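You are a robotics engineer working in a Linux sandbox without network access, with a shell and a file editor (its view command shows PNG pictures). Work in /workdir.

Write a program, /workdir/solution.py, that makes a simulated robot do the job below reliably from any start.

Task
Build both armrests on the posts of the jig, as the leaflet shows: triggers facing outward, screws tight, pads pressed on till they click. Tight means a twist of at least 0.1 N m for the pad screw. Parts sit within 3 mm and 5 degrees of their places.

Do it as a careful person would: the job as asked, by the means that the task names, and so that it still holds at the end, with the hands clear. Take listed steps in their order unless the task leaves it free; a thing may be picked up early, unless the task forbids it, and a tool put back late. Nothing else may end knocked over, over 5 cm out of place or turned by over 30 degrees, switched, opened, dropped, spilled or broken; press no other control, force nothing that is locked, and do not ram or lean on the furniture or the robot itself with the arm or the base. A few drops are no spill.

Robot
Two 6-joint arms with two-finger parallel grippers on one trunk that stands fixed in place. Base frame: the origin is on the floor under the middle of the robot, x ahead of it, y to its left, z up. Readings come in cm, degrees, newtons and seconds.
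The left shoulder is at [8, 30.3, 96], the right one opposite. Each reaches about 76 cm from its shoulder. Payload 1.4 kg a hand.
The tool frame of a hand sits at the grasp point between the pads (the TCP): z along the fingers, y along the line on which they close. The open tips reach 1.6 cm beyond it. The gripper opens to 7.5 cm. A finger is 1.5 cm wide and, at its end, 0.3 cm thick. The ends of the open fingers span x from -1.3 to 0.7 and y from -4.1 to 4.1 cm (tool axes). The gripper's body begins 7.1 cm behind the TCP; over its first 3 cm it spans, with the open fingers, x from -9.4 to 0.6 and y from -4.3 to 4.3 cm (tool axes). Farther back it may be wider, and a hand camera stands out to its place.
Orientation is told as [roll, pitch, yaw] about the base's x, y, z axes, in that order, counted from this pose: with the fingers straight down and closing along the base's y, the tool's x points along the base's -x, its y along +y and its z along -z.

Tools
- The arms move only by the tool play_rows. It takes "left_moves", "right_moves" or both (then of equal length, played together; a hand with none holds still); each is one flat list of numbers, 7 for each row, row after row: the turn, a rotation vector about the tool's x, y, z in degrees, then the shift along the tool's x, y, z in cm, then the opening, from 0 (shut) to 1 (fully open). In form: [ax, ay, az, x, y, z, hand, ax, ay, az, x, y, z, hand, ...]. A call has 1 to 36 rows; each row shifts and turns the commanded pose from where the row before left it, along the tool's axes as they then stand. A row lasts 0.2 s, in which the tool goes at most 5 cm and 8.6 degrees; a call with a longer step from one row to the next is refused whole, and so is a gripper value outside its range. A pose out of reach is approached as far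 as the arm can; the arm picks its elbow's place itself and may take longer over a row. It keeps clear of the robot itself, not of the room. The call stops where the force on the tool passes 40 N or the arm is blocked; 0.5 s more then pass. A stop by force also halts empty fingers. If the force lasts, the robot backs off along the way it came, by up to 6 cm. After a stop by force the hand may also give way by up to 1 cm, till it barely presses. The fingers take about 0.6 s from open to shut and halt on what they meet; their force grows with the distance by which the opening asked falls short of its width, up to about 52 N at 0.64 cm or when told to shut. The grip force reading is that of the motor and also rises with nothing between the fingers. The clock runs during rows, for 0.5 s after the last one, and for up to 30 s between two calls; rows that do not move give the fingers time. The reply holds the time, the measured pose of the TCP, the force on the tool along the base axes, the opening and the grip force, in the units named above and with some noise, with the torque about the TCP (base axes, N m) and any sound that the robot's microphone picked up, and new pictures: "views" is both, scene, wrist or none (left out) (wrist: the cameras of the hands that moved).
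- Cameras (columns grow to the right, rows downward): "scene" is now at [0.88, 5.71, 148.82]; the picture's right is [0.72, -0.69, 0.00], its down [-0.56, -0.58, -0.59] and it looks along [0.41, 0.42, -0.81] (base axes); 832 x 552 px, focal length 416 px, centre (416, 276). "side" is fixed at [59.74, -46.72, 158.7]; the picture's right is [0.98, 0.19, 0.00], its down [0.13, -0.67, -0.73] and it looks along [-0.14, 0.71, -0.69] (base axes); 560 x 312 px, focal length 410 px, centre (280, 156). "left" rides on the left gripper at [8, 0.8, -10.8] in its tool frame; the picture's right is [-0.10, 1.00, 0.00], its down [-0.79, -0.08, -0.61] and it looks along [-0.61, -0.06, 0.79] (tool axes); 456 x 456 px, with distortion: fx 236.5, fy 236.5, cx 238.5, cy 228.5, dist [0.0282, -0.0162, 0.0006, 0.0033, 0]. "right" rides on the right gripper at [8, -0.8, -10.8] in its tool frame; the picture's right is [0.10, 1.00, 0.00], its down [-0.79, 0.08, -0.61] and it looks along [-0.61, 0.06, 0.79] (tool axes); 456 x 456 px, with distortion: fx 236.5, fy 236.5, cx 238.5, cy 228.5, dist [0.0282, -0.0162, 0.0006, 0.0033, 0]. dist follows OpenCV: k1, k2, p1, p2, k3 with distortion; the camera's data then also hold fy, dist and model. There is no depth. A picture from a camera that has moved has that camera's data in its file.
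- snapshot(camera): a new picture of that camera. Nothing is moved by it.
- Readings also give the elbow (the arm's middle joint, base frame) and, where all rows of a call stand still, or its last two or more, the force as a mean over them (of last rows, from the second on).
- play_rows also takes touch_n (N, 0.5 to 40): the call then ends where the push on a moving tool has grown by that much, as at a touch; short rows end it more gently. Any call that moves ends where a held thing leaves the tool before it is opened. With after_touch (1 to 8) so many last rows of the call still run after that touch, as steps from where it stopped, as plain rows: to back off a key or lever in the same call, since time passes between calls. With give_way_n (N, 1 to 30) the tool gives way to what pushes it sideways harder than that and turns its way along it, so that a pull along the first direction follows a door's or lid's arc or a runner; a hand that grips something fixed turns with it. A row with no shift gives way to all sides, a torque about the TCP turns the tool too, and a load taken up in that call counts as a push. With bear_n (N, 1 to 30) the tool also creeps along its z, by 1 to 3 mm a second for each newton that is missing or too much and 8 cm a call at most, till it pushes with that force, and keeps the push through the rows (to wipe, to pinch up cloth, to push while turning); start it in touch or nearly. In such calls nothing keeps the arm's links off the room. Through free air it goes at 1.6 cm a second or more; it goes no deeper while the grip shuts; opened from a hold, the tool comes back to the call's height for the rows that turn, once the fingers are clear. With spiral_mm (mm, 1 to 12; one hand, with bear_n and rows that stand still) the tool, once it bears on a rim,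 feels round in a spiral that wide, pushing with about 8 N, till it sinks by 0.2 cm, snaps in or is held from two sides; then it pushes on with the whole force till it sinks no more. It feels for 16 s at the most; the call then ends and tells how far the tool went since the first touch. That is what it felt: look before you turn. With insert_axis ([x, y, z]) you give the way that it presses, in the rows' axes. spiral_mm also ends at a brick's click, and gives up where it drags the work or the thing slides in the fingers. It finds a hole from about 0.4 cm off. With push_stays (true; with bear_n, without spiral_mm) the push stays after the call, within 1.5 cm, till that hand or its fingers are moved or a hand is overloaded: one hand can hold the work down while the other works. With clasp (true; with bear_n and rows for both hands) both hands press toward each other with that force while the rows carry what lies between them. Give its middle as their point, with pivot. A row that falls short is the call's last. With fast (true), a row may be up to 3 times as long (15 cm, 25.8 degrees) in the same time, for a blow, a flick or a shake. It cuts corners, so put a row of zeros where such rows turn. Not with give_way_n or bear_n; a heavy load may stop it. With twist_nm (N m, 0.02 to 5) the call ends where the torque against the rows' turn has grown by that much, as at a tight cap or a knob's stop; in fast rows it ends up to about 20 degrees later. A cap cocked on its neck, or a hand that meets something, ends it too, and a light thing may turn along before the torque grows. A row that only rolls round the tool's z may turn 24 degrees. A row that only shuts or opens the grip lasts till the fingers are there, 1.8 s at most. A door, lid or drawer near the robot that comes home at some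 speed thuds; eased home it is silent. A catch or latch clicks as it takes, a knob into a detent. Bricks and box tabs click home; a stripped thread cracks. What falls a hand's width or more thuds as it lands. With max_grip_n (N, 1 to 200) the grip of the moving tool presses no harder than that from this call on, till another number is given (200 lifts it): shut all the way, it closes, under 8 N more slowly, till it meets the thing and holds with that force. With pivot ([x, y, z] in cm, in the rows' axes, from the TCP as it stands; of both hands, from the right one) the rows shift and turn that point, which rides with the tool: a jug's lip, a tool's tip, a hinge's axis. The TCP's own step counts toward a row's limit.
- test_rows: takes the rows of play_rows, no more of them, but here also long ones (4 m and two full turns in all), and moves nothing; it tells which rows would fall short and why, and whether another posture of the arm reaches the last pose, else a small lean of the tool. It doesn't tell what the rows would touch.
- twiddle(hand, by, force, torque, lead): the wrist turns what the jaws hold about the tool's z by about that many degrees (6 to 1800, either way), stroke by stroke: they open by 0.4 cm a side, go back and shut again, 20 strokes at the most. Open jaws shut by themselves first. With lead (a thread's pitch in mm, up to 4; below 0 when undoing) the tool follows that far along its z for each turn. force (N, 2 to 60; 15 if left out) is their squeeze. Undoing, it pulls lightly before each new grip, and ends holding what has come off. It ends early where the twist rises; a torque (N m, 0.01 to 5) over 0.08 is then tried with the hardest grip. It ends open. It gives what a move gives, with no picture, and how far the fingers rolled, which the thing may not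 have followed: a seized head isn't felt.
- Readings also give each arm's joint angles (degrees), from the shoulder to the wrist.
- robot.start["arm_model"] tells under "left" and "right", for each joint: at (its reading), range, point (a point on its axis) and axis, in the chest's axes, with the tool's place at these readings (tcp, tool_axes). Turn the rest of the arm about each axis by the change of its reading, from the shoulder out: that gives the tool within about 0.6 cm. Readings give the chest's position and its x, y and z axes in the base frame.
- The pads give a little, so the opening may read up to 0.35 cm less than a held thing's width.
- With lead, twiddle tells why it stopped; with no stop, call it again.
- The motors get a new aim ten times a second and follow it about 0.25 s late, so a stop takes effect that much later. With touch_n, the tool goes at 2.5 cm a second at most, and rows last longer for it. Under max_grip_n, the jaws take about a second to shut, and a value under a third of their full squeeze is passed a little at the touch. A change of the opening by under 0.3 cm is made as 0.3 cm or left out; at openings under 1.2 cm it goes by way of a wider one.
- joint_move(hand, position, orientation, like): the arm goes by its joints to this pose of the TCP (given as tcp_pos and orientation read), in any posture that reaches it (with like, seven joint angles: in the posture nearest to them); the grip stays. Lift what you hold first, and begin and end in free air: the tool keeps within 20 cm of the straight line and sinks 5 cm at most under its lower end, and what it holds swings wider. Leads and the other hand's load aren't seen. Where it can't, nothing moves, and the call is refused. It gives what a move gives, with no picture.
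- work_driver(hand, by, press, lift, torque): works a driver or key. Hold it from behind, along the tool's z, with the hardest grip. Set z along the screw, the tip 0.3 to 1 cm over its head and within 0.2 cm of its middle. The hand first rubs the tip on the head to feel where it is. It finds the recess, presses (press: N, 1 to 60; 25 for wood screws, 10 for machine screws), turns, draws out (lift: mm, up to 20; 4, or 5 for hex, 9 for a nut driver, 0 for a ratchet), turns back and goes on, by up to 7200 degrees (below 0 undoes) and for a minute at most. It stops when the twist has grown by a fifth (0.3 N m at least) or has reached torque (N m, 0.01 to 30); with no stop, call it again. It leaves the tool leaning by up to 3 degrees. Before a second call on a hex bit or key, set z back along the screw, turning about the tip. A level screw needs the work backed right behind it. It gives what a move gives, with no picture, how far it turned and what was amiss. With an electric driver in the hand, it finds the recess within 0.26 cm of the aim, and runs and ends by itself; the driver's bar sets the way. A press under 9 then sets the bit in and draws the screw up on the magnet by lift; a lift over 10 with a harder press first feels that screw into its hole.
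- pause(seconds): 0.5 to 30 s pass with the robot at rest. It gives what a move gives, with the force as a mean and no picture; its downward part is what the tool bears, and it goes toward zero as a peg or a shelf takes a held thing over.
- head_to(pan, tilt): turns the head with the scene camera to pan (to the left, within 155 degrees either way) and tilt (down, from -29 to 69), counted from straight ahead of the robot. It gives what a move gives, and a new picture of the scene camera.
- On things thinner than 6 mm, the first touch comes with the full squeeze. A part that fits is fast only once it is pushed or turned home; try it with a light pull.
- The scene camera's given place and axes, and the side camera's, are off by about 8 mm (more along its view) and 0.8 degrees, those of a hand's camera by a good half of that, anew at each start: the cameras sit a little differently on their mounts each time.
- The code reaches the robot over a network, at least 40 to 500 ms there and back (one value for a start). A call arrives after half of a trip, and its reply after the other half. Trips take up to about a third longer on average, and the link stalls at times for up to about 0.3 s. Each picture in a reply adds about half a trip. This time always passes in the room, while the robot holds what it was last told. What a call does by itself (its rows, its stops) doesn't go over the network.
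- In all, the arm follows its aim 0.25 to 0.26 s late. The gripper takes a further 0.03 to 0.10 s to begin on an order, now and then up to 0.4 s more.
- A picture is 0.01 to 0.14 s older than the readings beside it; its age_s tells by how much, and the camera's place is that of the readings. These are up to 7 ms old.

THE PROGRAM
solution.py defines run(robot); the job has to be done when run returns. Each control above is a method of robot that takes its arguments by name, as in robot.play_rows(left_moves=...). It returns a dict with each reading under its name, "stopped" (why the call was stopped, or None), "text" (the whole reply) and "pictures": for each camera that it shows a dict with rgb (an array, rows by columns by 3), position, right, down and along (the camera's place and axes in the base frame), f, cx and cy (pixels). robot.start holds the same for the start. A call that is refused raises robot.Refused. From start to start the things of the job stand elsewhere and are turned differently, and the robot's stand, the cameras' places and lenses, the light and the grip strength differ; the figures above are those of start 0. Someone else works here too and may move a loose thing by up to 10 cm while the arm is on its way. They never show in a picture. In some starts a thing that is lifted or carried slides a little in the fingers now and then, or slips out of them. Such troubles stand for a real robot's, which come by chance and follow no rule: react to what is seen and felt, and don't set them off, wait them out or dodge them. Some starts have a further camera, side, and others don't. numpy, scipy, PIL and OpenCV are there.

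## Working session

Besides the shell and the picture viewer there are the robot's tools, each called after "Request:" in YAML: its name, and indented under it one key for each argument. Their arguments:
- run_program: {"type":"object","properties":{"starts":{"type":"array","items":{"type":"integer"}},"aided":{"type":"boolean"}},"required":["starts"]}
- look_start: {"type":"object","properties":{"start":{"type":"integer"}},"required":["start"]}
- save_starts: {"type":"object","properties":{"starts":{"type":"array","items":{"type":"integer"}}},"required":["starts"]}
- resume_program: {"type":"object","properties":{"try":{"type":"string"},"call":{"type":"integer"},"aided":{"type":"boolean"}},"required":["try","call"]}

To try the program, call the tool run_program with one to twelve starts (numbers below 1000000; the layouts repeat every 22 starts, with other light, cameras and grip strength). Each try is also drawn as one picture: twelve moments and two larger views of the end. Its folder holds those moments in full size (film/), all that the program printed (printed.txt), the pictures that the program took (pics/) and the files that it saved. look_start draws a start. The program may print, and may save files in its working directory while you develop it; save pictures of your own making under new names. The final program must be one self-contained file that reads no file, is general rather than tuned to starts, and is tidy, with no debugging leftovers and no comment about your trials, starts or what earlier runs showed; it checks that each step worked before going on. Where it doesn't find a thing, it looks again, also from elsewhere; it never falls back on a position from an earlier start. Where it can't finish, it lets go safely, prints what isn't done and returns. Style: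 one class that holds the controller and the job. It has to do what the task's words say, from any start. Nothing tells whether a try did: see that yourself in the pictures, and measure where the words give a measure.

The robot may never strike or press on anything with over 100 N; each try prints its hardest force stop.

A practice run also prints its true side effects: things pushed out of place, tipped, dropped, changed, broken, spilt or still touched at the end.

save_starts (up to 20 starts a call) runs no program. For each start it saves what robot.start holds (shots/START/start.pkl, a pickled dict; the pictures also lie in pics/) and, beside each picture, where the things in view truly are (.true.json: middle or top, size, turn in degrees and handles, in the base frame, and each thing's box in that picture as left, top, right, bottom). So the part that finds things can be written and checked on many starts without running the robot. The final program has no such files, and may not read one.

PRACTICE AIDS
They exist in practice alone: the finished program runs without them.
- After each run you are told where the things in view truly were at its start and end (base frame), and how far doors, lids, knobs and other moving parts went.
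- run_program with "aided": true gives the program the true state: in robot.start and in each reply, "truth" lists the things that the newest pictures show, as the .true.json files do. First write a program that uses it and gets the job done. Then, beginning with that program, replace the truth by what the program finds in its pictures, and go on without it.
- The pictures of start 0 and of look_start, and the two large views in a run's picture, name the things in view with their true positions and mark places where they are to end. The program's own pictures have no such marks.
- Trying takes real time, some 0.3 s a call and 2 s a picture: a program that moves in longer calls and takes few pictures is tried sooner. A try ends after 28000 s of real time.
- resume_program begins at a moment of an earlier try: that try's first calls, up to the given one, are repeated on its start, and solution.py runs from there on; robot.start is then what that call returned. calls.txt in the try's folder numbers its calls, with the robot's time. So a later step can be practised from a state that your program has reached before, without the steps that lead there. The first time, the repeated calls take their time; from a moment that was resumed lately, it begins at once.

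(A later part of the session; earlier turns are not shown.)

```bash
cd /workdir; sed -n 1,59p src/b1_shapes.py | cut -c1-180; cat hk.py | head -40; cat devb.py | head -70
```

```text
# ---------------------------------------------------------------- what the arms must keep clear of

# Boxes (x0, x1, y0, y1, z0, z1) in the frame of each kind of thing.
BOXES = {
    'jig': [(-6, 6, -12.5, 12.5, 0, 1.5), (-4, 4, -1.2, 1.2, 0, 2.7), (-2.2, 2.2, -7.9, 7.9, 0, 2),
            (-1.8, 1.8, 6.1, 7.9, 0, 9.5), (-1.8, 1.8, -7.9, -6.1, 0, 9.5), (-14, -11, -8, 8, 0, 1.55)],
    'column': [(-1.6, 1.6, -2.5, 2.5, 0, 6), (-1.9, 1.9, -4.8, 4.8, 6, 8.4)],
    'trigger': [(-2.45, 2.45, -1.2, 1.2, 0, 1.55)],
    'spring': [(-0.55, 0.55, -0.55, 0.55, 0, 1.9)],
    'plate': [(-2, 2, -7, 7, 0, 0.2), (-2, -1.75, -7, 7, 0, 1.1), (1.75, 2, -7, 7, 0, 1.1)],
    'screw': [(-0.5, 0.5, -0.5, 0.5, 0, 0.4), (-0.27, 0.27, -0.27, 0.27, -1.4, 0)],
    'pad': [(-2.8, 2.8, -10, 10, 0, 2.8)],
    'driver': [(-2.1, 2.1, -2.1, 2.1, 11.4, 22), (-3, 1.4, -1.4, 1.4, 8.6, 11.4), (-0.3, 0.3, -0.3, 0.3, 0, 8.6)],
    'holder': [(-3.3, 3.7, -13.7, 5.2, 0, 7.1), (-1.7, 1.7, -10.2, -6.8, 7.1, 19.8)],
    'block': [(-1, 1, -1, 1, -1, 1)],
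}


# In the frame of the jig: where parts may lie; the wall, the next bench, and the strip and the slats of the next job.
WORKING_AREA = np.array([[-48, -50], [22, 56]])
SURROUNDINGS = [(27, 40, -100, 100, 0, 60), (-60, 40, 58, 100, 0, 24), (-14, 11, -47.4, -44.6, 0, 0.9), (-14.5, 14.5, -100, -49, 0, 2.9)]
STEPS = ['column', 'trigger', 'spring', 'plate', 'screw', 'pad']
FINGERTIPS, FINGER_ENDS = [0.1, 0, 1.1], [0.1, 0, 1.5]
PAD_HEIGHT, LEAFLET_WIDTH = 2.72, 42
SEARCH = [(0, 0)] * 4 + [(r * np.cos(a), r * np.sin(a)) for r, a in zip(0.04 * np.sqrt(np.arange(3, 13)), 2.4 * np.arange(10))]
NEARBY = [(0.3 * k ** 0.5 * np.cos(2.4 * k), 0.3 * k ** 0.5 * np.sin(2.4 * k)) for k in range(36)]
# How far a part may have swung (degrees) and slid down (cm) in the fingers, the likeliest first.
SLIPS = sorted(itertools.product(range(-36, 37, 12), (0, 0.7, 1.4, 2.1)), key=lambda slip: abs(slip[0]) + 8 * slip[1])[:22]
# Long parts turn when they are pushed: half their width and length, the radius of their corners, and heights at which to push.
FOOTPRINTS = {'pad': (2.8, 10, 2.2, (1.0, 2.0)), 'plate': (2, 7, 0.3, (0.4,))}
STROKE_LENGTHS = (4, 7, 10, 13)
DRIVER_STOWED = shift(z=0.6)


def box_beads(boxes, spacing=1.2):
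    points = []
    for box in np.reshape(boxes, (-1, 3, 2)):
        axes = [np.linspace(a, b, int(2 + (b - a) / spacing)) for a, b in box]
        grid = np.array(list(itertools.product(*axes)))
        points.append(grid[((grid == box[:, 0]) | (grid == box[:, 1])).sum(1) >= 2])
    points = np.vstack(points)
    return np.c_[points, np.zeros(len(points))]


def top_of(thing):
    """A point just over the middle of a part."""
    return np.r_[apply(thing.pose, PARTS[thing.kind].middle)[:2], place_beads(thing.pose, box_beads(BOXES[thing.kind]))[:, 2].max() + 0.1]


class Trouble(Exception):
    """A step did not work."""


SCREW_LYING = shift(z=0.48) @ rot(Y, 78)

# The ways in which a part can lie on the table, the usual one first, and the turn after which it looks the same.
RESTS = {
    'column': [(np.eye(4), 180)],
from devb import *
def load(f):
    D=Dev.__new__(Dev);vars(D).update(pickle.load(open(f,'rb')));D.note=lambda *a,**k:None;vars(D).setdefault('vain_looks',[]);vars(D).setdefault('unsure',None);return D
if __name__=='__main__':
  for f in ['runs/070_start88/state_pads.pkl']+sorted(glob.glob('runs/069_start66/state_*.pkl'))[-4:-2]:
    D=load(f);print(f)
    for t in D.things:
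        if t.kind in('pad','driver','holder','jig') : print(' ',t.kind,t.pose[:3,3],round(float(yaw_of(t.pose))),from_shoulder(apply(t.pose,box_beads(BOXES[t.kind])[:,:3])).min().round(1))
    print(D.lacking('screw'),[p.tight for p in D.posts])
import pickle,sys,glob,os,traceback,time
SRC=''.join(open(f).read() for f in sorted(glob.glob('/workdir/src/*.py')))
open('/tmp/SRC.py','w').write(SRC)
exec(compile(SRC,'/tmp/SRC.py','exec'))
np.set_printoptions(precision=2,suppress=True,linewidth=220)
KIND={'arm column':'column','height trigger':'trigger','trigger spring':'spring','pad plate':'plate','pad screw':'screw','arm pad':'pad','electric cross screwdriver':'driver'}
def overlay(view,items,others=None,box=None,sc=2,gam=.75):
    rgb=np.clip(view.rgb,0,255)
    if box is None: box=(0,0,rgb.shape[1],rgb.shape[0])
    x0,y0,x1,y1=box
    im=cv2.warpAffine(rgb,np.array([[sc,0,-x0*sc],[0,sc,-y0*sc]],float),(int((x1-x0)*sc),int((y1-y0)*sc)),flags=cv2.INTER_CUBIC)
    im=(255*(np.clip(im[...,::-1],0,255)/255.)**gam).astype(np.uint8).copy()
    for it in items:
        p,n,uv,_=outline_points(view,it,items if others is None else others)
        for u,nn in zip((uv-[x0,y0])*sc,n): cv2.circle(im,tuple(int(x) for x in np.round(u*16)),10,(255,255,0),-1,cv2.LINE_AA,4)
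    return im
def around(view,p,half): 
    u=project(view,np.array(p,float));return (u[0]-half,u[1]-half,u[0]+half,u[1]+half)
def fmt(a):
    if isinstance(a,np.ndarray): return '['+' '.join('%.2f'%x if abs(x)<10 else '%.0f'%x for x in a.ravel())+']'
    return '%.2f'%a if isinstance(a,(float,np.floating)) else str(a)
def readlog(run,only=None):
    L=[]
    with open('runs/%s/log.pkl'%run,'rb') as f:
        while f.peek(1):
            e=pickle.load(f);L+=e if isinstance(e,list) else [e]
    return L
import json
class Halt(Exception): pass
class R0: start={}
class Dev(ArmrestBuilder):
    troubles=0
    def __init__(s,robot,state=None):
        s.log=[('start',{},dict(robot.start),{})];s.marks=[];s.out=open('notes.txt','w',buffering=1);s.t0=time.time()
        if state is None: s.n=0;super().__init__(robot)
        else: vars(s).update(pickle.load(open(state,'rb')));s.sounds=[];s.robot=robot;s.reply=robot.start;s.log*=s.n+1;[vars(a).setdefault('lens',make_view(pickle.load(open('/workdir/shots/14/start.pkl','rb'))['pictures'][a.name],None,[])) for a in s.arms.values()];[vars(a).setdefault('friction',np.ones(6)) for a in s.arms.values()];[vars(p).setdefault('driven',{}) for p in s.posts];vars(s).setdefault('last_seen',np.zeros(3));vars(s).setdefault('mislaid',set());vars(s).setdefault('vain_looks',[]);vars(s).setdefault('unsure',None)
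    def checkpoint(s,tag):
        if s.counted and not os.path.exists('state_inventory.pkl') and tag!='inventory': s.checkpoint('inventory')
        if not os.path.exists('state_setup.pkl') and tag!='setup': s.checkpoint('setup')
        s.when=s.reply['time_s'];s.truths(tag)
        pickle.dump({k:v for k,v in vars(s).items() if k not in('robot','log','marks','out','t0','reply','troubles')},open('state_%s.pkl'%tag,'wb'));s.note('CHECKPOINT',tag,'t=%.0f real=%.0f'%(s.reply['time_s'],time.time()-s.t0))
    def note(s,*a,pictures=()):
        print(s.n,*map(fmt,a),file=s.out);s.troubles+=a[0]=='TROUBLE'
        for k,(v,items) in enumerate(pictures):
            it=[i for i in items if i.kind not in('jig','finger')][-1] if any(i.kind not in('jig','finger') for i in items) else items[0]
            c=apply(world(it),PARTS[it.kind].marks[0] if it.kind in PARTS else [0,0,0]);half=dict(pad=170,plate=130,column=130,driver=90,trigger=70).get(it.kind,48)
            cv2.imwrite('o%03d_%s_%d.jpg'%(s.n,a[0].split()[0],k),overlay(v,items,box=around(v,c,half),sc=230/half,gam=.7),[1,92])
    def call(s,control,**k):
        if s.robot is not R0:
            lim=json.load(open('/workdir/dev.json'))
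            if time.time()-s.t0>lim['real'] or s.troubles>lim['troubles']: raise Halt('dev limit')
        d=super().call(control,**k);s.n+=1
        s.flush()
        s.log.append((control,k,dict(d),{h:dict(q=s.joints(a),aim=a.aim.copy(),read=a.read.copy(),slack=a.slack.copy(),width=a.width,mount=a.mount,held=a.held and a.held.kind,grip=a.grip,base=a.base,offset=a.offset) for h,a in s.arms.items()}))
        if d.get('truth') and d.get('pictures'): s.seen_truth={(t['name'],tuple(t['centre'])):t for t in d['truth'] if t['name'] in KIND}
        extra=[l for l in d['text'].split('\n') if 'sound' in l.lower() or 'click' in l.lower() or 'heard' in l.lower()]
        if d.get('stopped') or extra: s.note('!! stopped',d.get('stopped'),extra)
        return d
    def play(s,arm,aims,**k):
        d=super().play(arm,aims,**k);s.log[-1][3][arm.name]['aim']=arm.aim.copy();return d
    def truths(s,tag):
        T=[t for t in getattr(s,'seen_truth',{}).values()]
        s.note('  truth',' '.join('%s(%.1f %.1f %.1f y%s t%s)'%(KIND[t['name']][:3],*t['centre'],t.get('yaw') and int(t['yaw']),t.get('tilt')) for t in T if t['centre'][2]>79.5 and KIND[t['name']]!='driver' or t.get('tilt',0)>4 and KIND[t['name']]!='screw'))
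    def mark(s,*tag): s.marks.append((len(s.log)-1,*tag))
    def flush(s):
        if hasattr(s.robot,'play_rows'):
            with open('log.pkl','ab') as f:
                for e in s.log: pickle.dump(e,f)
            s.log=[]
    def save(s): s.flush();s.note('END t=%.0f real=%.0f cpu=%.0f'%(s.reply['time_s'],time.time()-s.t0,time.process_time()))
```

```bash
cd /workdir; cat > t91.py <<'E'
import glob,re,numpy as np
rows=[]
for f in sorted(glob.glob('runs/0[789]*_start*/notes.txt')):
    L=open(f).read().split('\n');last=None;hov=None
    for i,l in enumerate(L):
        w=l.split()
        if len(w)<2: continue
        v=lambda:[float(x) for x in re.search(r'\[(.*?)\]',l).group(1).split()]
        if w[1]=='hover': hov=v()
        if w[1]=='unrelaxed': last=[f.split('/')[1],w[0],hov,v(),None,0,0];rows.append(last)
        if w[1]=='down' and last and last[4] is None: last[4]=v()
        if w[1]=='SCREW' and last: last[5]+=1
        if w[1]=='RETRIEVE' and last: last[6]=1
        if w[1]=='MOVE': last=None
R=[r for r in rows if r[5]]
print(len(R),sum(r[6] for r in R))
for r in R:
    if r[6] or np.hypot(*r[3][:2])>0.28: print(r)
import collections
for lo,hi in((0,.1),(.1,.15),(.15,.2),(.2,.25),(.25,.3),(.3,9)):
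    s=[r for r in R if lo<=np.hypot(*r[3][:2])<hi];print(lo,hi,len(s),sum(r[6] for r in s))
E
python3 t91.py
```

```text
45 1
['090_start108', '493', [0.11, -0.24, 1.78], [0.36, -0.23, 0.7], [0.41, -0.23, 0.59], 3, 1]
0 0.1 21 0
0.1 0.15 11 0
0.15 0.2 5 0
0.2 0.25 6 0
0.25 0.3 1 0
0.3 9 1 1
```

```bash
cd /workdir; cat src/c_motion.py | sed -n '150,406p'
```

```text
        return torques / STIFFNESS

    def bear(self, arm, q, point, force):
        """With the joints at q, push down at a point of the tool. The push lasts till the next move."""
        arm.load = self.lead(arm, q, (point, [0, 0, -force]))
        return self.play(arm, [q - arm.offset + arm.load])

    def lean(self, arm, goal, point, force, rows=5, stay=5):
        """Ease toward a tool pose against whatever is touched, with a force at a point of the tool and a slight tremor."""
        q = inverse(arm, goal)
        if joint_room(q) < -3:
            raise Trouble('a pose is out of reach')
        arm.load = self.lead(arm, q, (point, force))
        aims = np.linspace(arm.aim, q - arm.offset + arm.load, rows + 1)
        aims = [*aims[1:], *[aims[-1]] * stay]
        sizes = ([0.75] * len(aims) + TREMOR)[-len(aims):]
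        return self.play(arm, [aim + (-1) ** k * sizes[k] * WRIST for k, aim in enumerate(aims)])

    def drive(self, arm, path, learn=0.8, shake=True, push=None, widen=0.5, **options):
        """Move through true joint angles. The large joints are led by their friction; a slight tremor frees the wrist of its own."""
        aims, last, way, shaken = [], self.joints(arm), np.zeros(6), WRIST & shake
        rest = arm.read + np.clip(arm.aim - arm.load - arm.read, -0.5, 0.5)
        for q in path:
            moving = (abs(q - last) > 0.03) | shaken
            way, last = np.where(moving, np.copysign(1, q - last), way), np.where(moving, q, last)
            arm.load = self.lead(arm, last, push)
            friction = arm.friction * (FRICTION_PLAY + FRICTION_BY_REACH * norm((forward(arm, last) - arm.base)[:2, 3]))
            slack_aim = np.where(way == 0, rest, last - arm.offset + way * arm.backlash) + arm.load
            aims.append(slack_aim + way * friction * ~shaken)
        aims += [aims[-1]] * 2 + [slack_aim] * (len(TREMOR) - 3 if shake else 1)
        sizes = [0.75] * (len(aims) - len(TREMOR)) + TREMOR
        reply = self.play(arm, [aim + (-1) ** k * sizes[k] * shaken for k, aim in enumerate(aims)], **options)
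        if reply['stopped']:
            # The sag under the driver's weight can pass for a blocked arm.
            if not (arm.held is self.driver is not None and 'blocked;' in reply['stopped'] and abs(last - self.joints(arm)).max() < 8):
                raise Trouble('the %s arm was stopped: %s' % (arm.name, reply['stopped']))
            if self.play(arm, [slack_aim])['stopped']:
                learn = 0
        arm.last_move = Record(way=way, goal=last, friction=friction)
        self.learn(arm, learn, widen)

    def learn(self, arm, share=0.8, widen=0.5):
        """Make up for a share of the last move's miss from now on; widen is the part of it that is put down to friction."""
        move = arm.last_move
        short = share * move.way * (move.goal - self.joints(arm))
        wider = np.clip(arm.friction * (1 + widen * ~WRIST * short / move.friction), 0.7, 1.4) / arm.friction
        arm.friction = arm.friction * wider
        arm.aim = arm.aim - move.way * (short - (wider - 1) * move.friction)

    def line_joints(self, arm, goal, start=None, step=1.0):
        start = self.tool(arm) if start is None else start
        turn = to_step(inv(start) @ goal)
        count = int(1 + max(norm(turn[:3]) / step, norm(turn[3:]) / (3 * step)))
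        return inverse(arm, np.array([start @ from_step(turn * k / count) for k in range(1, count + 1)]))

    def line(self, arm, goal, step=1.0, **options):
        path = self.line_joints(arm, goal, step=step)
        if joint_room(path).min() < -3:
            raise Trouble('a straight move is out of reach')
        self.drive(arm, path, **options)

    def passage(self, arm, goal, margin):
        """A test of whether a straight move of the joints is free on a way to goal; near the way's ends it asks for less room."""
        start, opening, headroom = self.joints(arm), max(arm.opening, arm.width), self.headroom()
        ends = self.clearance(arm, np.array([start, goal]), opening)

        def free(a, b):
            q = np.linspace(a, b, int(2 + abs(b - a) @ SWEEP / 1.5))
            tools = forward(arm, np.vstack([q, start, goal]))
            heights, ways = altitude(tools), tools[:-2, None, :3, 3] - tools[-2:, :3, 3]
            floor = (heights[-2:] - 2.5 / margin + 0.3 * margin * norm(ways[..., :2])).min(1)
            need = (ends - 0.25 / margin + 0.1 * margin * norm(ways)).min(1)
            return (heights[:-2] >= np.minimum(floor, headroom)).all() and (self.clearance(arm, q, opening) >= np.minimum(need, margin)).all()

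        return free

    def route(self, arm, goal, attempts=150, margin=2.5):
        """Joint angles of a free way to goal, if need be from two trees that grow toward each other; None if none is found."""
        start, headroom, free = self.joints(arm), self.headroom(), self.passage(arm, goal, margin)

        def ladder(q):
            ways, tool = [[q]], forward(arm, q)
            rungs = [inverse(arm, shift(z=headroom + 1 - altitude(tool)) @ tool)] * int(altitude(tool) < headroom)
            for shoulder, elbow in ((q[1] - 6, q[2] - 2), (q[1] - 12, q[2] + 2), (q[1] - 22, q[2] + 10), PARKED[1:3]):
                rungs.append(np.clip([q[0], shoulder, elbow, q[1:4].sum() - shoulder - elbow - 3, *q[4:]], *LIMITS.T))
            for rung in rungs:
                if joint_room(rung) >= 0 and free(ways[-1][-1], rung):
                    ways.append(ways[-1] + [rung])
            return ways

        def shortened(way):
            k = 0
            while k < len(way) - 2:
                if free(way[k], way[k + 2]):
                    del way[k + 1]
                else:
                    k += 1
            return way[1:]

        if free(start, goal):
            return [goal]
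        trees = [ladder(start), ladder(goal)]
        for k in range(max(map(len, trees))):
            near, far = (tree[min(k, len(tree) - 1)] for tree in trees)
            if k and free(near[-1], far[-1]):
                return shortened(near + far[::-1])
        for attempt in range(attempts):
            near, far = trees[attempt % 2], trees[1 - attempt % 2]
            wish = start + (goal - start) * self.random.random() + self.random.normal([0, -10, 0, 0, 0, 0], [15, 20, 20, 25, 20, 30])
            branch = min(near, key=lambda way: norm(way[-1] - wish))
            node = branch[-1] + (wish - branch[-1]) * min(1, self.random.uniform(8, 45) / norm(wish - branch[-1]))
            if joint_room(node) > 0 and free(branch[-1], node):
                near.append(branch + [node])
                facing = min(far, key=lambda way: norm(way[-1] - node))
                if free(node, facing[-1]):
                    return shortened((near[-1] + facing[::-1])[::-1 if attempt % 2 else 1])
        return None

    def lowered(self, arm, way):
        """Bend a way so that it keeps the held part low over the middle of the table, where a slip does little harm."""
        def hazard(*corners):
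            q = np.concatenate([np.linspace(a, b, 8) for a, b in zip(corners, corners[1:])])
            x, _, z = np.moveaxis(apply(inv(self.jig.pose) @ forward(arm, q), FINGERTIPS), -1, 0)
            return ((z + 3 * np.maximum(abs(x + 12) - 18, 0))[1:] * (abs(np.diff(q, axis=0)) @ SWEEP)).sum(0)

        free, way = self.passage(arm, way[-1], 2.5), [self.joints(arm)] + way
        for _ in range(40):
            k = self.random.integers(len(way) - 1)
            part = way[k:k + self.random.integers(2, 4)]
            tools = forward(arm, part[0] + (part[-1] - part[0]) * self.random.uniform(0.1, 1, (60, 1)))
            moves = self.random.normal([0, 0, -2], [6, 6, 4], (60, 3))
            moves[:, 2] = np.maximum(moves[:, 2], self.headroom() + 0.7 - altitude(tools))
            corners = inverse(arm, shift(*moves.T) @ tools)
            corners = corners[joint_room(corners) > 2]
            gains = hazard(*part) - hazard(*np.broadcast_arrays(part[0], corners, part[-1])) - 10 * (4 - len(part))
            if (gains > 0).any():
                corner = corners[np.argmax(gains * self.random.random(len(gains)))]
                if free(part[0], corner) and free(corner, part[-1]):
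                    way[k + 1:k + len(part) - 1] = [corner]
        return way[1:]

    def travel(self, arm, goal, **options):
        """Go through free air to joint angles or to a tool pose; slowly where the way is narrow or a part is carried."""
        arm.base = arm.usual_base
        goal = inverse(arm, goal) if goal.ndim == 2 else goal
        if joint_room(goal) < -3:
            raise Trouble('a pose is out of reach')
        if not self.other(arm).held and self.apart(arm, goal, self.joints(self.other(arm))) < 3.5 - 2 * (not arm.held):
            self.park(self.other(arm))
        wide = self.route(arm, goal)
        way = wide or self.route(arm, goal, 150, 1.5) or self.route(arm, goal, 300, 0.6)
        if way is None:
            raise Trouble('no free way for the %s arm' % arm.name)
        if arm.held:
            way = self.lowered(arm, way)
        if arm.held or not wide:
            self.note('SLOW' if wide else 'NARROW', arm.name, *[apply(forward(arm, q), FINGERTIPS) for q in way])
            corners = [self.joints(arm)] + way
            way = [q for a, b in zip(corners, way) for q in np.linspace(a, b, int(2 + norm(b - a) / (5 if wide else 3)))[1:]]
        before = way[-2] if len(way) > 1 else self.joints(arm)
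        ease = goal + (before - goal) * min(1, 2 / (norm(before - goal) + 1e-6))
        self.drive(arm, way[:-1] + [ease, goal], learn=1, shake=False, widen=0, **options)

    def shoulder_arc(self, arm, point):
        """The way that a point of the tool goes for each degree of the shoulder joint."""
        spots = apply(forward(arm, self.joints(arm) + NUDGES[[0, 2]]), point)
        return (spots[1] - spots[0]) / NUDGES.max()

    def settle(self, arm, goal, point, low, high, tolerance=0.05, tries=10, turn=1.2):
        """Hold a point of the tool between two heights over its place at the goal pose, so that the shoulder joint alone lowers it there."""
        arc = self.shoulder_arc(arm, point)
        wanted = apply(goal, point) + (low + high) / 2 * arc / arc[2]
        tolerances = np.array([tolerance, tolerance, (high - low) / 2, 1.2, 1.2, turn])

        def error(q):
            pose = forward(arm, q)
            miss = wanted - apply(pose, point)
            lean = Rotation.from_matrix(goal[:3, :3] @ pose[:3, :3].T).as_rotvec(degrees=True)
            return np.r_[miss[:2] - miss[2] * arc[:2] / arc[2], miss[2], lean] / tolerances

        distances = [np.inf, np.inf]
        for _ in range(tries):
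            q = self.joints(arm)
            miss = error(q)
            self.note('  settle', miss * tolerances, q)
            if abs(miss).max() < 1:
                return True
            distances.append(norm((miss * tolerances)[:3]))
            if min(distances[-3:]) > 1.1 and distances[-1] > 0.75 * distances[-3]:
                raise Trouble('the %s hand is held up' % arm.name)
            slope = np.array([miss - error(q + nudge) for nudge in NUDGES[1:]]).T / NUDGES.max()
            for large in ([], [0], [2], [0, 2], [1], [0, 1], [1, 2], [0, 1, 2]):
                used, change = large + [3, 4, 5], np.zeros(6)
                change[used] = np.linalg.solve(slope[:, used].T @ slope[:, used] + 0.05 * np.eye(len(used)), slope[:, used].T @ miss)
                if abs(miss - slope @ change).max() < (0.5 if large else 0.9):
                    break
            self.drive(arm, [q + change])
        return abs(error(self.joints(arm))).max() < 1

    def dip(self, arm, point, depth):
        """Lower a point of the tool with the shoulder joint alone; returns how far it went."""
        before, turn = apply(self.tool(arm), point)[2], -depth / self.shoulder_arc(arm, point)[2]
        self.drive(arm, self.joints(arm) + np.outer([0.33, 0.67, 1], [0, turn, 0, 0, 0, 0]), learn=0, shake=False)
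        return before - apply(self.tool(arm), point)[2]

    def probe(self, arm, point, depth, clear):
        """Lower a point of the tool by depth, or till it rests on something and the wrist yields. The first part of the way is clear."""
        sunk, extra, stalls, wrist = 0, 0, 0, arm.read[3:5]
        for _ in range(7):
            way = self.dip(arm, point, depth - sunk + extra)
            sunk, stalls = sunk + way, stalls + (way < 0.06)
            yielded = abs(arm.read[3:5] - wrist).max()
            self.note('  probe', depth, sunk, extra, arm.read[3:5] - wrist, arm.friction[1])
            if yielded > (0.22 if sunk > clear else 0.5):
                return
            if extra == 0 and not clear < sunk < depth:
                self.learn(arm, 0.8 * (stalls < 3))
            else:
                extra += 0.2
            if sunk > depth - 0.1 or extra > 0.9:
                return

    def scrub(self, arm, point, centre, radius):
        """Rub a point of the tool lightly round a place, with the shoulder and the wrist alone, so that it drops into any hole there."""
        q, used, count = self.joints(arm), [1, 3, 4], np.arange(25)
        places = apply(forward(arm, q + NUDGES), point)
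        spiral = radius * np.minimum(count / 16, 6 - count / 4) * np.exp(0.25j * np.pi * count)
        spots = np.c_[centre[0] + spiral.real, centre[1] + spiral.imag, np.full(len(count), places[0, 2] - 0.1)]
        path = np.tile(q, (len(count), 1))
        path[:, used] += np.linalg.solve((places[1:] - places[0])[used].T / NUDGES.max(), (spots - places[0]).T).T
        self.drive(arm, path, learn=0, shake=False, push=(point, [0, 0, -1.2]))

    def sweep(self, arm, tool, point, way):
        """From a tool pose, take a point of the tool along a way over the table, lower whenever it rides up, and lift it off."""
        sink = 1.1
        for share in np.linspace(0, 1, int(2 + norm(way) / 1.2)):
            self.line(arm, shift(*share * way - [0, 0, sink]) @ tool, step=0.4, learn=0)
            sink = np.clip(sink + 0.8 * apply(self.tool(arm) - tool, point)[2], sink, 2.5)
            self.note('swept', apply(self.tool(arm), point), apply(self.tool(arm) - tool, point)[2], sink)
        self.line(arm, shift(*way - 0.5 * unit(way) + [0, 0, 3.5]) @ tool, learn=0)

    def relax(self, arm):
        """Shake the wrist about where it stands, so that it no longer strains against what the hand touches."""
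        arm.load = np.zeros(6)
        self.play(arm, [arm.read + (-1) ** k * size * np.array([0, 0, 0, 1.2, 1.2, 0]) for k, size in enumerate([1, 1] + TREMOR)])

    def hoist(self, arm, point, height):
        for _ in range(5):
            if height > 0.12:
                height += self.dip(arm, point, -height)
                self.learn(arm)

    def jaws(self, arm, opening, force=200, **options):
        """Open or shut the fingers with the joints at rest."""
        arm.opening = float(np.clip(opening, 0, FULL_OPENING))
        return self.play(arm, [arm.aim], hold=2, max_grip_n=force, **options)
```

```bash
cd /workdir; ls runs | tr '\n' ' ' | cut -c1-2500; echo; grep -c unrelaxed runs/0[678]*/notes.txt 2>/dev/null | grep -v ':0' | wc -l; grep -l RETRIEVE runs/*/notes.txt; df -h /workdir | tail -1; nproc
```

```text
002_start1 004_start10 005_start14 006_start14 007_start14 008_start14 009_start14 010_start11 010_start14 010_start5 011_start14 012_start14 013_start14 014_start0 015_start1 015_start10 015_start11 015_start12 015_start2 015_start3 015_start4 015_start5 015_start6 015_start7 015_start8 015_start9 016_start13 016_start14 016_start15 016_start16 016_start17 016_start18 016_start19 016_start20 016_start21 017_start14 018_start14 019_start14 020_start14 021_start14 022_start14 022_start5 023_start14 023_start5 024_start14 024_start5 025_start14 026_start14 027_start14 028_start14 029_start14 030_start14 031_start14 032_start14 033_start14 034_start14 035_start14 036_start14 037_start14 038_start14 039_start14 040_start14 041_start14 042_start14 043_start14 044_start14 045_start14 046_start14 047_start14 048_start14 049_start14 050_start14 051_start14 052_start1 052_start12 052_start20 052_start7 053_start1 053_start12 053_start7 054_start1 054_start10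 054_start11 054_start13 054_start16 054_start2 054_start3 054_start4 054_start5 054_start6 054_start8 054_start9 055_start1 056_start12 056_start14 056_start15 056_start17 056_start18 056_start19 056_start20 056_start21 056_start22 056_start26 056_start32 056_start7 057_start22 058_start22 059_start22 060_start12 060_start14 060_start15 060_start17 060_start18 060_start19 060_start20 060_start21 060_start26 060_start7 061_start18 062_start19 063_start19 064_start23 064_start24 064_start25 064_start27 064_start28 064_start30 064_start31 064_start33 064_start35 064_start38 064_start40 064_start43 065_start1 065_start10 065_start17 065_start19 065_start2 065_start20 065_start8 066_start14 066_start16 066_start22 066_start26 066_start9 067_start10 067_start14 067_start16 067_start22 067_start26 068_start44 068_start46 068_start48 068_start50 068_start51 068_start54 068_start56 068_start58 068_start59 068_start60 068_start62 068_start63 069_start64 069_start66 070_start65 070_start67 070_start68 070_start69 070_start70 070_start71 070_start72 070_start73 070_start74 070_start75 070_start76 070_start88 071_start72 072_start72 073_start77 073_start78 073_start79 073_start80 073_start81 073_start82 073_start83 073_start84 073_start85 073_start87 073_start92 073_start94 074_start81 075_start81 076_start81 077_start81 078_start81 079_start81 080_start81 081_start81 082_start81 083_start81 084_start72 085_start72 086_start72 087_start101 087_start102 088_start22 088_start44 089_start22 089_start44 090_start103 090_start10

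0
runs/083_start81/notes.txt
runs/090_start108/notes.txt
/dev/vda        252G   28G   54G  34% /
2
```

```bash
cd /workdir; cat > t91.py <<'E'
import glob,re,numpy as np
rows=[]
for f in sorted(glob.glob('runs/0[6789]*_start*/notes.txt')):
    L=open(f).read().split('\n');last=None;kind=None;pr=None
    for i,l in enumerate(L):
        w=l.split()
        if len(w)<2: continue
        v=lambda:[float(x) for x in re.search(r'\[(.*?)\]',l).group(1).split()]
        if w[1]=='MOVE': kind=w[2];last=None
        if w[1]=='hover': hov=v()
        if w[1]=='down' and kind=='screw': last=[f.split('/')[1],w[0],hov,v(),''];rows.append(last)
        if w[1]=='truth' and last and not last[4]: last[4]=' '.join(re.findall(r'scr\(\S+ \S+ (\S+) \S+ (t\S+)\)',l) and ['%s%s'%x for x in re.findall(r'scr\(\S+ \S+ (\S+) \S+ (t\S+)\)',l)])
print(len(rows))
for r in rows:
    if np.hypot(*r[3][:2])>0.3 or re.search(r'86\.[5-9]',r[4]): print(r)
E
python3 t91.py | cut -c1-170; awk '/RETRIEVE/{c=22} c-->0' runs/083_start81/notes.txt | grep -v settle | cut -c1-200 | head -14
```

```text
247
['064_start28', '476', [0.05, -0.0, 1.81], [0.12, 0.51, 0.76], '86.3t48']
['064_start30', '479', [0.1, -0.06, 2.01], [0.02, -0.32, 0.64], '86.3t0 86.3t0 86.3t5']
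['068_start59', '677', [0.05, 0.16, 1.79], [-0.01, 0.04, 0.85], '86.3t0 86.6t78']
['068_start59', '760', [-0.28, -0.07, 2.05], [0.05, 0.05, 0.61], '86.3t0 86.6t78 86.3t0']
['068_start59', '813', [-0.05, -0.01, 1.78], [-0.01, -0.11, 0.7], '86.3t0 86.3t0 86.6t78 86.3t0']
['068_start60', '536', [-0.02, 0.08, 1.62], [-0.1, 0.0, 0.85], '86.3t0 86.5t67 86.3t0']
['068_start60', '571', [-0.0, 0.07, 1.66], [-0.02, 0.02, 0.72], '86.3t0 86.9t75 86.3t0 86.3t1']
['070_start69', '496', [0.02, -0.01, 1.72], [-0.12, 0.28, 0.73], '86.3t0 86.3t0 86.3t0 86.3t0']
['070_start74', '524', [0.18, -0.01, 1.98], [0.06, -0.36, 0.79], '86.3t0 86.3t0 86.3t0']
['073_start80', '358', [-0.11, -0.01, 1.84], [0.03, -0.09, 0.8], '86.6t78 86.3t0']
['073_start80', '392', [-0.02, -0.06, 1.98], [0.02, 0.04, 0.87], '86.3t0 86.6t78 86.3t0']
['073_start80', '425', [-0.07, -0.06, 1.97], [0.07, -0.16, 1.32], '86.5t66 86.3t0 86.6t78 86.3t0']
['073_start81', '556', [-0.05, 0.04, 1.92], [0.05, -0.13, 0.84], '86.3t0 86.3t0 86.5t60']
['073_start81', '598', [0.02, -0.23, 2.1], [0.03, -0.11, 0.77], '86.3t0 86.3t0 86.3t0 86.5t60']
['073_start82', '543', [0.09, -0.14, 1.6], [0.0, -0.18, 1.37], '86.3t0 86.3t0 86.5t66']
['073_start83', '532', [0.09, 0.09, 1.88], [0.11, 0.08, 1.74], '86.3t0 86.5t67 86.3t0']
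['073_start83', '573', [-0.01, -0.05, 1.98], [-0.04, 0.02, 0.88], '86.3t0 86.3t0 86.5t65 86.3t0']
['073_start87', '519', [-0.06, -0.09, 1.97], [-0.1, 0.11, 0.85], '86.5t65']
['073_start87', '558', [-0.01, -0.01, 1.78], [-0.01, 0.1, 1.01], '86.5t65 86.3t0']
['073_start87', '629', [-0.07, -0.05, 1.9], [0.03, -0.07, 0.72], '86.5t65 86.3t0 86.3t0']
['073_start87', '671', [0.11, -0.02, 1.99], [-0.04, -0.23, 0.85], '86.5t65 86.3t0 86.3t0 86.3t0']
['090_start103', '567', [-0.12, -0.02, 1.98], [-0.02, -0.04, 0.6], '86.8t2']
['090_start105', '671', [0.02, -0.13, 1.71], [0.17, -0.07, 0.58], '86.3t0 86.8t1 86.3t0']
['090_start106', '609', [0.16, -0.21, 1.81], [0.16, -0.01, 0.7], '86.3t0 86.8t2 86.3t0']
['090_start108', '494', [0.11, -0.24, 1.78], [0.41, -0.23, 0.59], '86.3t0 86.3t0 87.4t22']
['090_start108', '725', [0.32, -0.05, 1.69], [0.09, 0.09, 0.5], '86.3t0 86.3t0 86.3t0 86.8t4']
['090_start109', '630', [-0.04, 0.05, 1.92], [-0.05, -0.02, 0.78], '86.3t0 86.6t7 86.3t0']
['090_start110', '603', [-0.08, -0.23, 2.02], [0.15, -0.06, 0.64], '86.3t1 86.3t0 86.8t5']
['090_start111', '444', [0.22, -0.1, 1.83], [0.22, 0.11, 0.67], '86.8t5 86.3t0']
['090_start111', '559', [-0.04, 0.06, 1.7], [0.16, -0.1, 0.6], '86.3t0 86.3t0 86.3t0 86.8t3']
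['090_start113', '434', [0.06, -0.1, 2.1], [0.02, -0.03, 0.76], '86.3t0 86.7t2']
['090_start114', '404', [-0.1, 0.04, 1.86], [-0.21, 0.13, 0.68], '86.8t1']
['090_start114', '487', [0.09, 0.01, 1.88], [-0.02, -0.24, 0.83], '86.8t0']
571 RETRIEVE right 8.50 True [18 44 67 51 65 -52]
576 gripped [-0.00 0.00 -0.10 -0.02 0.38 0.16] 0.33 13.20
577 SLOW right [48 -12 100] [34 -20 80] [34 -20 78]
580   probe 0.58 0.38 0 [-0.22 -0.10] 1.30
581   probe 0.58 0.40 0.20 [-0.24 -0.07] 1.30
583 ['column', 'trigger', 'spring', 'plate', 3.6] [array([ 26.21, -11.53,  74.48]), array([ 34.45, -20.33,  74.48])]
584 TRUTH screw [([35.4, -18.5, 74.4], 172.0, 78, {})]
584 END t=1746 real=83 cpu=14
```

```bash
cd /workdir; for r in 064 068 070 073 087 090; do cat runs/${r}_*/printed.txt | grep -i -E 'setback|not done' | sed 's/^Setback while trying to //' | cut -c1-110 | sort | uniq -c | sed "s/^/$r/"; done; sed -n '/^def fit/,$p' src/b3_vision.py
```

```text
064      1 find the parts: the left arm was stopped: out of reach
064      6 mount a column: no column was found
064      1 mount a column: the column is no longer where it was
064      2 mount a column: the column is not in the fingers
064      1 mount a column: the left arm was stopped: out of reach
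064      1 mount a column: the screw is not in the fingers
064      3 mount a pad: no pad was found
064      1 mount a pad: the pad is no longer where it was
064      2 mount a plate: the plate is not in the fingers
064      9 mount a screw: no grasp brings the screw to its place
064      1 mount a screw: the right arm was stopped: stopped in row 6 (right hand): the arm was blocked (hand on somethin
064      2 mount a screw: the screw is no longer where it was
064      3 mount a screw: the screw is not in the fingers
064      6 mount a trigger: no grasp brings the trigger to its place
064      1 mount a trigger: the trigger is not in the fingers
064      4 tighten the screws: a screw does not come tight
068      4 mount a column: a part is no longer where it was
068      7 mount a column: no column was found
068      2 mount a column: the column is no longer where it was
068      1 mount a column: the column is not in the fingers
068      1 mount a column: the screw is no longer where it was
068      3 mount a column: the screw is not in the fingers
068      3 mount a pad: no hand gets at the pad
068      1 mount a plate: the plate is no longer where it was
068      1 mount a plate: the plate is not in the fingers
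068      5 mount a screw: no hand gets at the screw
068      5 mount a screw: no screw was found
068      1 mount a screw: the screw is not in the fingers
068      4 mount a spring: no spring was found
068      2 mount a spring: the spring is no longer where it was
068      3 mount a spring: the spring is not in the fingers
068      1 mount a trigger: the trigger is no longer where it was
068      5 tighten the screws: the right hand is held up
070      1 find the parts: the column is not in the fingers
070      1 find the parts: the left arm was stopped: stopped in row 7 (left hand): the arm was blocked (hand on something
070      2 mount a column: a straight move is out of reach
070      6 mount a column: no column was found
070      3 mount a column: the column is no longer where it was
070      3 mount a column: the column is not in the fingers
070      2 mount a column: the left hand is held up
070      1 mount a plate: the plate is no longer where it was
070      1 mount a screw: the screw is not in the fingers
070      1 mount a spring: the spring is no longer where it was
070      2 mount a trigger: the trigger is no longer where it was
070      5 tighten the screws: a screw does not come tight
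073      2 find the parts: the left arm was stopped: stopped in row 4 (left hand): the force on the tool passed its limit
073      2 find the parts: the left arm was stopped: stopped in row 5 (left hand): the force on the tool passed its limit
073      1 mount a pad: the left arm was stopped: stopped in row 4 (left hand): the force on the tool passed its limit at
073      1 mount a plate: the plate is no longer where it was
073      2 mount a plate: the plate is not in the fingers
073      9 mount a screw: no screw was found
073      2 mount a screw: the right arm was stopped: out of reach
073      1 mount a trigger: the trigger is not in the fingers
073     24 tighten the screws: a screw does not come tight
090      1 mount a column: the column is no longer where it was
090      1 mount a plate: the plate is no longer where it was
090      1 mount a screw: the screw is no longer where it was
090      1 mount a screw: the screw is not in the fingers
090      1 mount a spring: the spring is no longer where it was
090      8 mount a trigger: the trigger is no longer where it was
090      9 press a pad home: the pad did not click
090      1 tighten the screws: the right arm was stopped: stopped in row 14 (right hand): the force on the tool passed it
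def fit(sightings, others, reaches=(4, 3, 2, 2), slide=0):
    """Move the free bodies till the outlines of each (view, body) pair lie on edges. Leaves each one's covariance.

    Returns for each pair how many outline points are in view and the share of them that lies on an edge."""
    free = []
    for view, item in sightings:
        free += [b for b in lineage(view.camera) + lineage(item) if b.sigma is not None and b not in free]
    prior = np.concatenate([np.broadcast_to(b.sigma, 6) for b in free] + [np.zeros(0)]) ** -2.0
    for stage, reach in enumerate(reaches):
        measured = []
        for view, item in sightings:
            points, normals, uv, _ = outline_points(view, item, others)
            found, weights = find_edges(view, item, uv, normals, reach, slide * (stage == 0)) if len(uv) else (np.zeros(0),) * 2
            measured.append((points, normals, (uv * normals).sum(1) + found, weights))
        for repeat in range(3):
            normal_matrix = np.diag(prior)
            pull = prior * np.concatenate([b.step for b in free] + [np.zeros(0)])
            results = []
            for (view, item), (points, normals, targets, weights) in zip(sightings, measured):
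                miss = (project(view, apply(world(item), points)) * normals).sum(1) - targets
                jacobian = step_slopes(view, item, points, normals, free)
                scale = 0.25 * reach + (slide if stage == repeat == 0 else 0)
                w = weights / (1 + (miss / scale) ** 2) / 0.6 ** 2
                # Blur and glare widen or narrow a whole outline a little; that says nothing of its distance.
                swell = w @ jacobian / (w.sum() + 0.25 ** -2)
                normal_matrix += jacobian.T @ (jacobian * w[:, None]) - np.outer(w @ jacobian, swell)
                pull += jacobian.T @ (w * miss) - swell * (w @ miss)
                results.append((len(miss), ((abs(miss) < 1) * (weights > 0.15)).sum() / max(len(miss), 1)))
            covariance = np.linalg.inv(normal_matrix)
            for k, (b, change) in enumerate(zip(free, (covariance @ pull).reshape(-1, 6))):
                b.step = b.step - change
                b.covariance = covariance[6 * k:6 * k + 6, 6 * k:6 * k + 6]
    return np.array(results)


def overall(results):
    """Of the outline points of several sightings together, the share that lies on edges."""
    return results[:, 0] @ results[:, 1] / max(results[:, 0].sum(), 1)


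def accept(item):
    """Take a fitted step over into a body's pose."""
    item.pose, item.step = item.pose @ from_step(item.step), np.zeros(6)
```

```bash
cd /workdir; sed -n '/^def search/,/^def [a-z_]*(.*):$/p' src/b3_vision.py | head -40; grep -n 'SEAT_DOUBT =\|GRIP_DOUBT =\|HAND_DOUBT =' src/*.py; sed -n '/^def loosened/,/^$/p' src/*.py
cat > t92.py <<'E'
import glob,re,numpy as np
S=[]
for f in sorted(glob.glob('runs/090_start*/notes.txt')):
    kind=None;cur=[]
    for l in open(f):
        w=l.split()
        if w[1]=='MOVE' or w[1]=='driver': kind=w[2];cur=[];S.append((f[9:17],w[0],kind,cur))
        if w[1]=='measured' and kind=='screw':
            v=[float(x) for x in re.findall(r'\[(.*?)\]',l)[-1].split()];cur.append(v[5:7])
for a,b,k,c in S:
    if c: c=np.array(c);print(a,b,len(c),np.median(c,0).round(2),c.min(0),end=' | ')
E
python3 t92.py
```

```text
def search(sightings, others, free, spread=2.0, reach=16, count=120):
    """Let the outlines snap to edges from many first guesses at the free bodies' steps, and keep the best outcome."""
    sigma, slopes, profiles, shares = np.concatenate([b.sigma for b in free]), [], [], []
    for view, item in sightings:
        points, normals, uv, _ = outline_points(view, item, others)
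        if len(uv):
            slopes.append(step_slopes(view, item, points, normals, free) * sigma)
            profiles.append(edge_strength(view, item, uv, normals, reach))
            shares.append(np.full(len(uv), 1 / np.sqrt(1 + len(uv) / 50)))
    if not slopes:
        return
    slopes, strength, shares = np.vstack(slopes), np.vstack(profiles), np.concatenate(shares)
    peaks = (strength >= np.roll(strength, 1, 1)) * (strength >= np.roll(strength, -1, 1)) * np.clip((strength - 0.02) / 0.08, 0, 0.85 + strength)
    offsets, rows = np.arange(strength.shape[1]) / 2 - reach, np.arange(len(slopes))
    steps = np.random.default_rng(0).normal(size=(count, len(sigma))) * np.linspace(0, 1.5 * spread, count)[:, None]
    for width in (5, 4, 3, 2, 2, 1.5, 1.5):
        lures = peaks[:, None] * np.float32(np.exp(-1.4 * ((offsets - offsets[:, None]) / width) ** 2))
        at = np.rint(2 * (steps @ slopes.T + reach)).astype(int).clip(0, len(offsets) - 1)
        found, weights = offsets[lures.argmax(2)[rows, at]], lures.max(2)[rows, at] * shares
        scores = weights.sum(1) - 5 * np.log(1 + (steps ** 2).sum(1) / 5)
        weighted = slopes.T * weights[:, None]
        steps = np.linalg.solve(weighted @ slopes + np.eye(len(sigma)) / spread, weighted @ found[..., None])[..., 0]
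    for b, step in zip(free, (steps[scores.argmax()] * sigma).reshape(-1, 6)):
        b.step = b.step + step


def fit(sightings, others, reaches=(4, 3, 2, 2), slide=0):
src/a_geo.py:98:HAND_DOUBT = [0.12, 0.12, 0.12, 0.25, 0.25, 0.25]
src/a_geo.py:99:GRIP_DOUBT = [0.15, 0.06, 0.15, 2.5, 3, 2.5]
src/a_geo.py:100:AXIAL_GRIP_DOUBT = [0.12, 0.06, 0.07, 2, 2.5, 2]
src/a_geo.py:101:SEAT_DOUBT = [0.05, 0.05, 0.05, 0.4, 0.4, 0.4]
def loosened(kind, pose, sigma, pivot=None, parent=None):
    """A body that a fit may shift and turn about a pivot."""
    pivot = pose if pivot is None else pivot
    return body(kind, inv(pivot) @ pose, body('block', pivot, parent, sigma))

start103 534 4 [0.92 0.92] [0.9  0.84] | start103 574 3 [0. 0.] [0. 0.] | start103 611 4 [0.89 0.48] [0.69 0.24] | start103 652 4 [0.87 0.88] [0.86 0.87] | start105 478 5 [0.84 0.94] [0.74 0.79] | start105 549 3 [0.85 0.  ] [0.8 0. ] | start105 587 3 [0.87 0.84] [0.86 0.79] | start105 626 6 [0.9 0. ] [0.87 0.  ] | start106 497 4 [1.   0.94] [1.   0.93] | start106 542 4 [0.58 0.92] [0.56 0.8 ] | start106 579 6 [0.82 0.  ] [0.67 0.  ] | start106 617 5 [0.   0.73] [0.   0.62] | start107 399 2 [0.76 0.  ] [0.76 0.  ] | start107 462 2 [0.78 0.76] [0.78 0.71] | start107 485 2 [0.   0.76] [0.   0.72] | start107 517 6 [0.94 0.  ] [0.9 0. ] | start108 316 3 [0.95 1.  ] [0.94 0.97] | start108 376 2 [0.95 1.  ] [0.95 1.  ] | start108 410 5 [0.9 0. ] [0.89 0.  ] | start108 449 5 [0.9 0. ] [0.89 0.  ] | start108 517 52 [0.54 0.  ] [0.47 0.  ] | start109 497 3 [0.   0.82] [0.   0.78] | start109 535 5 [0.87 0.  ] [0.76 0.  ] | start109 569 11 [0.74 0.93] [0.68 0.87] | start109 636 4 [0.99 0.  ] [0.96 0.  ] | start110 424 2 [0.92 0.  ] [0.91 0.  ] | start110 465 3 [0.87 0.  ] [0.85 0.  ] | start110 522 5 [0.87 0.84] [0.86 0.77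] | start110 571 3 [0.95 0.76] [0.95 0.71] | start111 320 3 [0.95 0.76] [0.94 0.76] | start111 394 6 [0.96 0.  ] [0.92 0.  ] | start111 464 5 [0.89 0.82] [0.87 0.72] | start111 504 6 [0.88 0.64] [0.87 0.55] | start112 408 3 [0.94 0.98] [0.93 0.9 ] | start112 463 3 [0.89 0.  ] [0.87 0.  ] | start112 500 3 [0.88 0.97] [0.84 0.92] | start112 545 3 [0.96 0.92] [0.95 0.92] | start113 362 4 [0.88 0.99] [0.85 0.94] | start113 405 5 [0.94 0.92] [0.93 0.9 ] | start113 454 2 [0.96 0.89] [0.95 0.88] | start113 480 2 [0.94 0.99] [0.91 0.98] | start114 378 4 [0.86 0.83] [0.75 0.61] | start114 429 3 [0.93 0.96] [0.92 0.77] | start114 465 3 [0. 0.] [0. 0.] | start114 513 5 [0.95 0.  ] [0.94 0.  ] | 
```

```bash
cd /workdir; cat > t93.py <<'E'
from sp import *
def pair(run,n,L):
    D=at(run,n,L);P={}
    for k in (n-2,n-1,n):
        if k==n or L[k][0]=='snapshot' or L[k+1][0]=='snapshot': P.update(L[k][2].get('pictures') or {})
    D.reply=dict(D.reply,pictures=P);A=L[n][3]
    arm=[D.arms[h] for h in A if A[h]['held']][0]
    return D,arm,P
if __name__=='__main__':
  run='090_start108';L=readlog(run)
  for n in (482,492,528,534,543,562,601,723):
    D,arm,P=pair(run,n,L);V=D.views(arm,D.other(arm))
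    plate=min([t for t in D.things if t.kind=='plate'],key=lambda t:norm(t.pose[:3,3]-D.tool(arm)[:3,3]));plate.pose=plate.usual
    out=[]
    for roam in (0,1,2):
        for v in V: v.hand.step=np.zeros(6)
        t0=time.time();s,p=D.inspect(plate,V,plate.usual,roam);out.append((round(s,2),fmt(to_step(inv(plate.usual)@p)),round(time.time()-t0,1)))
    print(n,*out)
E
python3 t93.py; awk '$1>=516 && $1<=731 && $2=="truth"' runs/090_start108/notes.txt | grep -o 'pla([^)]*)\|spr([^)]*)\|col([^)]*)' | tr '\n' ' '
```

```text
482 (np.float64(0.91), '[0.08 -0.25 0.05 0.18 -0.11 0.38]', 0.3) (np.float64(0.91), '[0.07 -0.25 0.05 0.18 -0.10 0.39]', 0.4) (np.float64(0.91), '[0.07 -0.25 0.05 0.18 -0.10 0.39]', 0.4)
492 (np.float64(0.87), '[0.04 -0.22 0.04 0.17 1.23 0.30]', 0.3) (np.float64(0.88), '[0.04 -0.22 0.04 0.16 1.22 0.30]', 0.4) (np.float64(0.88), '[0.05 -0.22 0.04 0.17 1.23 0.31]', 0.4)
528 (np.float64(0.52), '[0.01 -0.01 0.03 0.43 -2.60 -0.22]', 0.4) (np.float64(0.7), '[0.18 0.29 -0.42 -4.24 -3.47 -1.04]', 0.5) (np.float64(0.86), '[0.45 -0.10 0.01 0.36 -0.02 -5.50]', 0.5)
534 (np.float64(0.53), '[0.08 0.09 -0.04 -0.41 -2.59 -0.10]', 0.4) (np.float64(0.84), '[0.36 -0.12 -0.05 0.98 -0.12 -6.25]', 0.5) (np.float64(0.78), '[-0.10 -0.44 -0.51 -1.94 -0.77 -3.12]', 0.5)
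543 (np.float64(0.55), '[0.29 0.06 0.04 -0.91 -2.70 0.37]', 0.4) (np.float64(0.83), '[0.41 -0.02 -0.01 1.13 0.01 -6.73]', 0.4) (np.float64(0.84), '[0.49 -0.01 0.06 0.63 -0.16 -5.97]', 0.5)
562 (np.float64(0.56), '[0.08 0.07 0.09 0.25 -3.18 2.66]', 0.4) (np.float64(0.83), '[0.36 -0.12 -0.02 0.89 0.15 -6.59]', 0.5) (np.float64(0.73), '[0.22 -0.21 -0.17 -4.66 0.89 -0.68]', 0.5)
601 (np.float64(0.56), '[0.13 0.17 0.06 -0.89 -2.80 1.07]', 0.4) (np.float64(0.77), '[0.50 0.01 -0.11 -0.56 -4.48 -5.44]', 0.5) (np.float64(0.86), '[0.47 0.05 0.09 0.54 0.14 -6.01]', 0.5)
723 (np.float64(0.9), '[0.17 0.13 0.01 -0.33 -0.20 -0.37]', 0.4) (np.float64(0.9), '[0.18 0.13 0.02 -0.36 -0.18 -0.32]', 0.5) (np.float64(0.91), '[0.18 0.13 0.02 -0.36 -0.22 -0.31]', 0.5)
col(55.6 -1.0 81.7 y90 t0) spr(55.6 -1.1 85.8 y91 t0) pla(55.4 -15.0 86.4 y-89 t0) col(55.6 -15.0 81.7 y-90 t0) spr(55.5 -15.0 85.8 y60 t0) pla(55.6 -1.1 86.4 y-92 t0) col(55.6 -1.0 81.7 y91 t0) spr(55.5 -1.2 86.6 y65 t56) pla(55.4 -15.0 86.4 y-89 t0) col(55.6 -15.0 81.7 y-90 t0) spr(55.5 -15.0 85.8 y60 t0) pla(55.5 -0.8 86.4 y-90 t0) col(55.6 -1.0 81.7 y91 t0) spr(55.6 -1.3 86.6 y81 t56) pla(55.4 -15.0 86.4 y-89 t0) col(55.6 -15.0 81.7 y-90 t0) spr(55.5 -15.0 85.8 y60 t0) pla(55.7 -0.9 86.4 y-88 t0) 
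```

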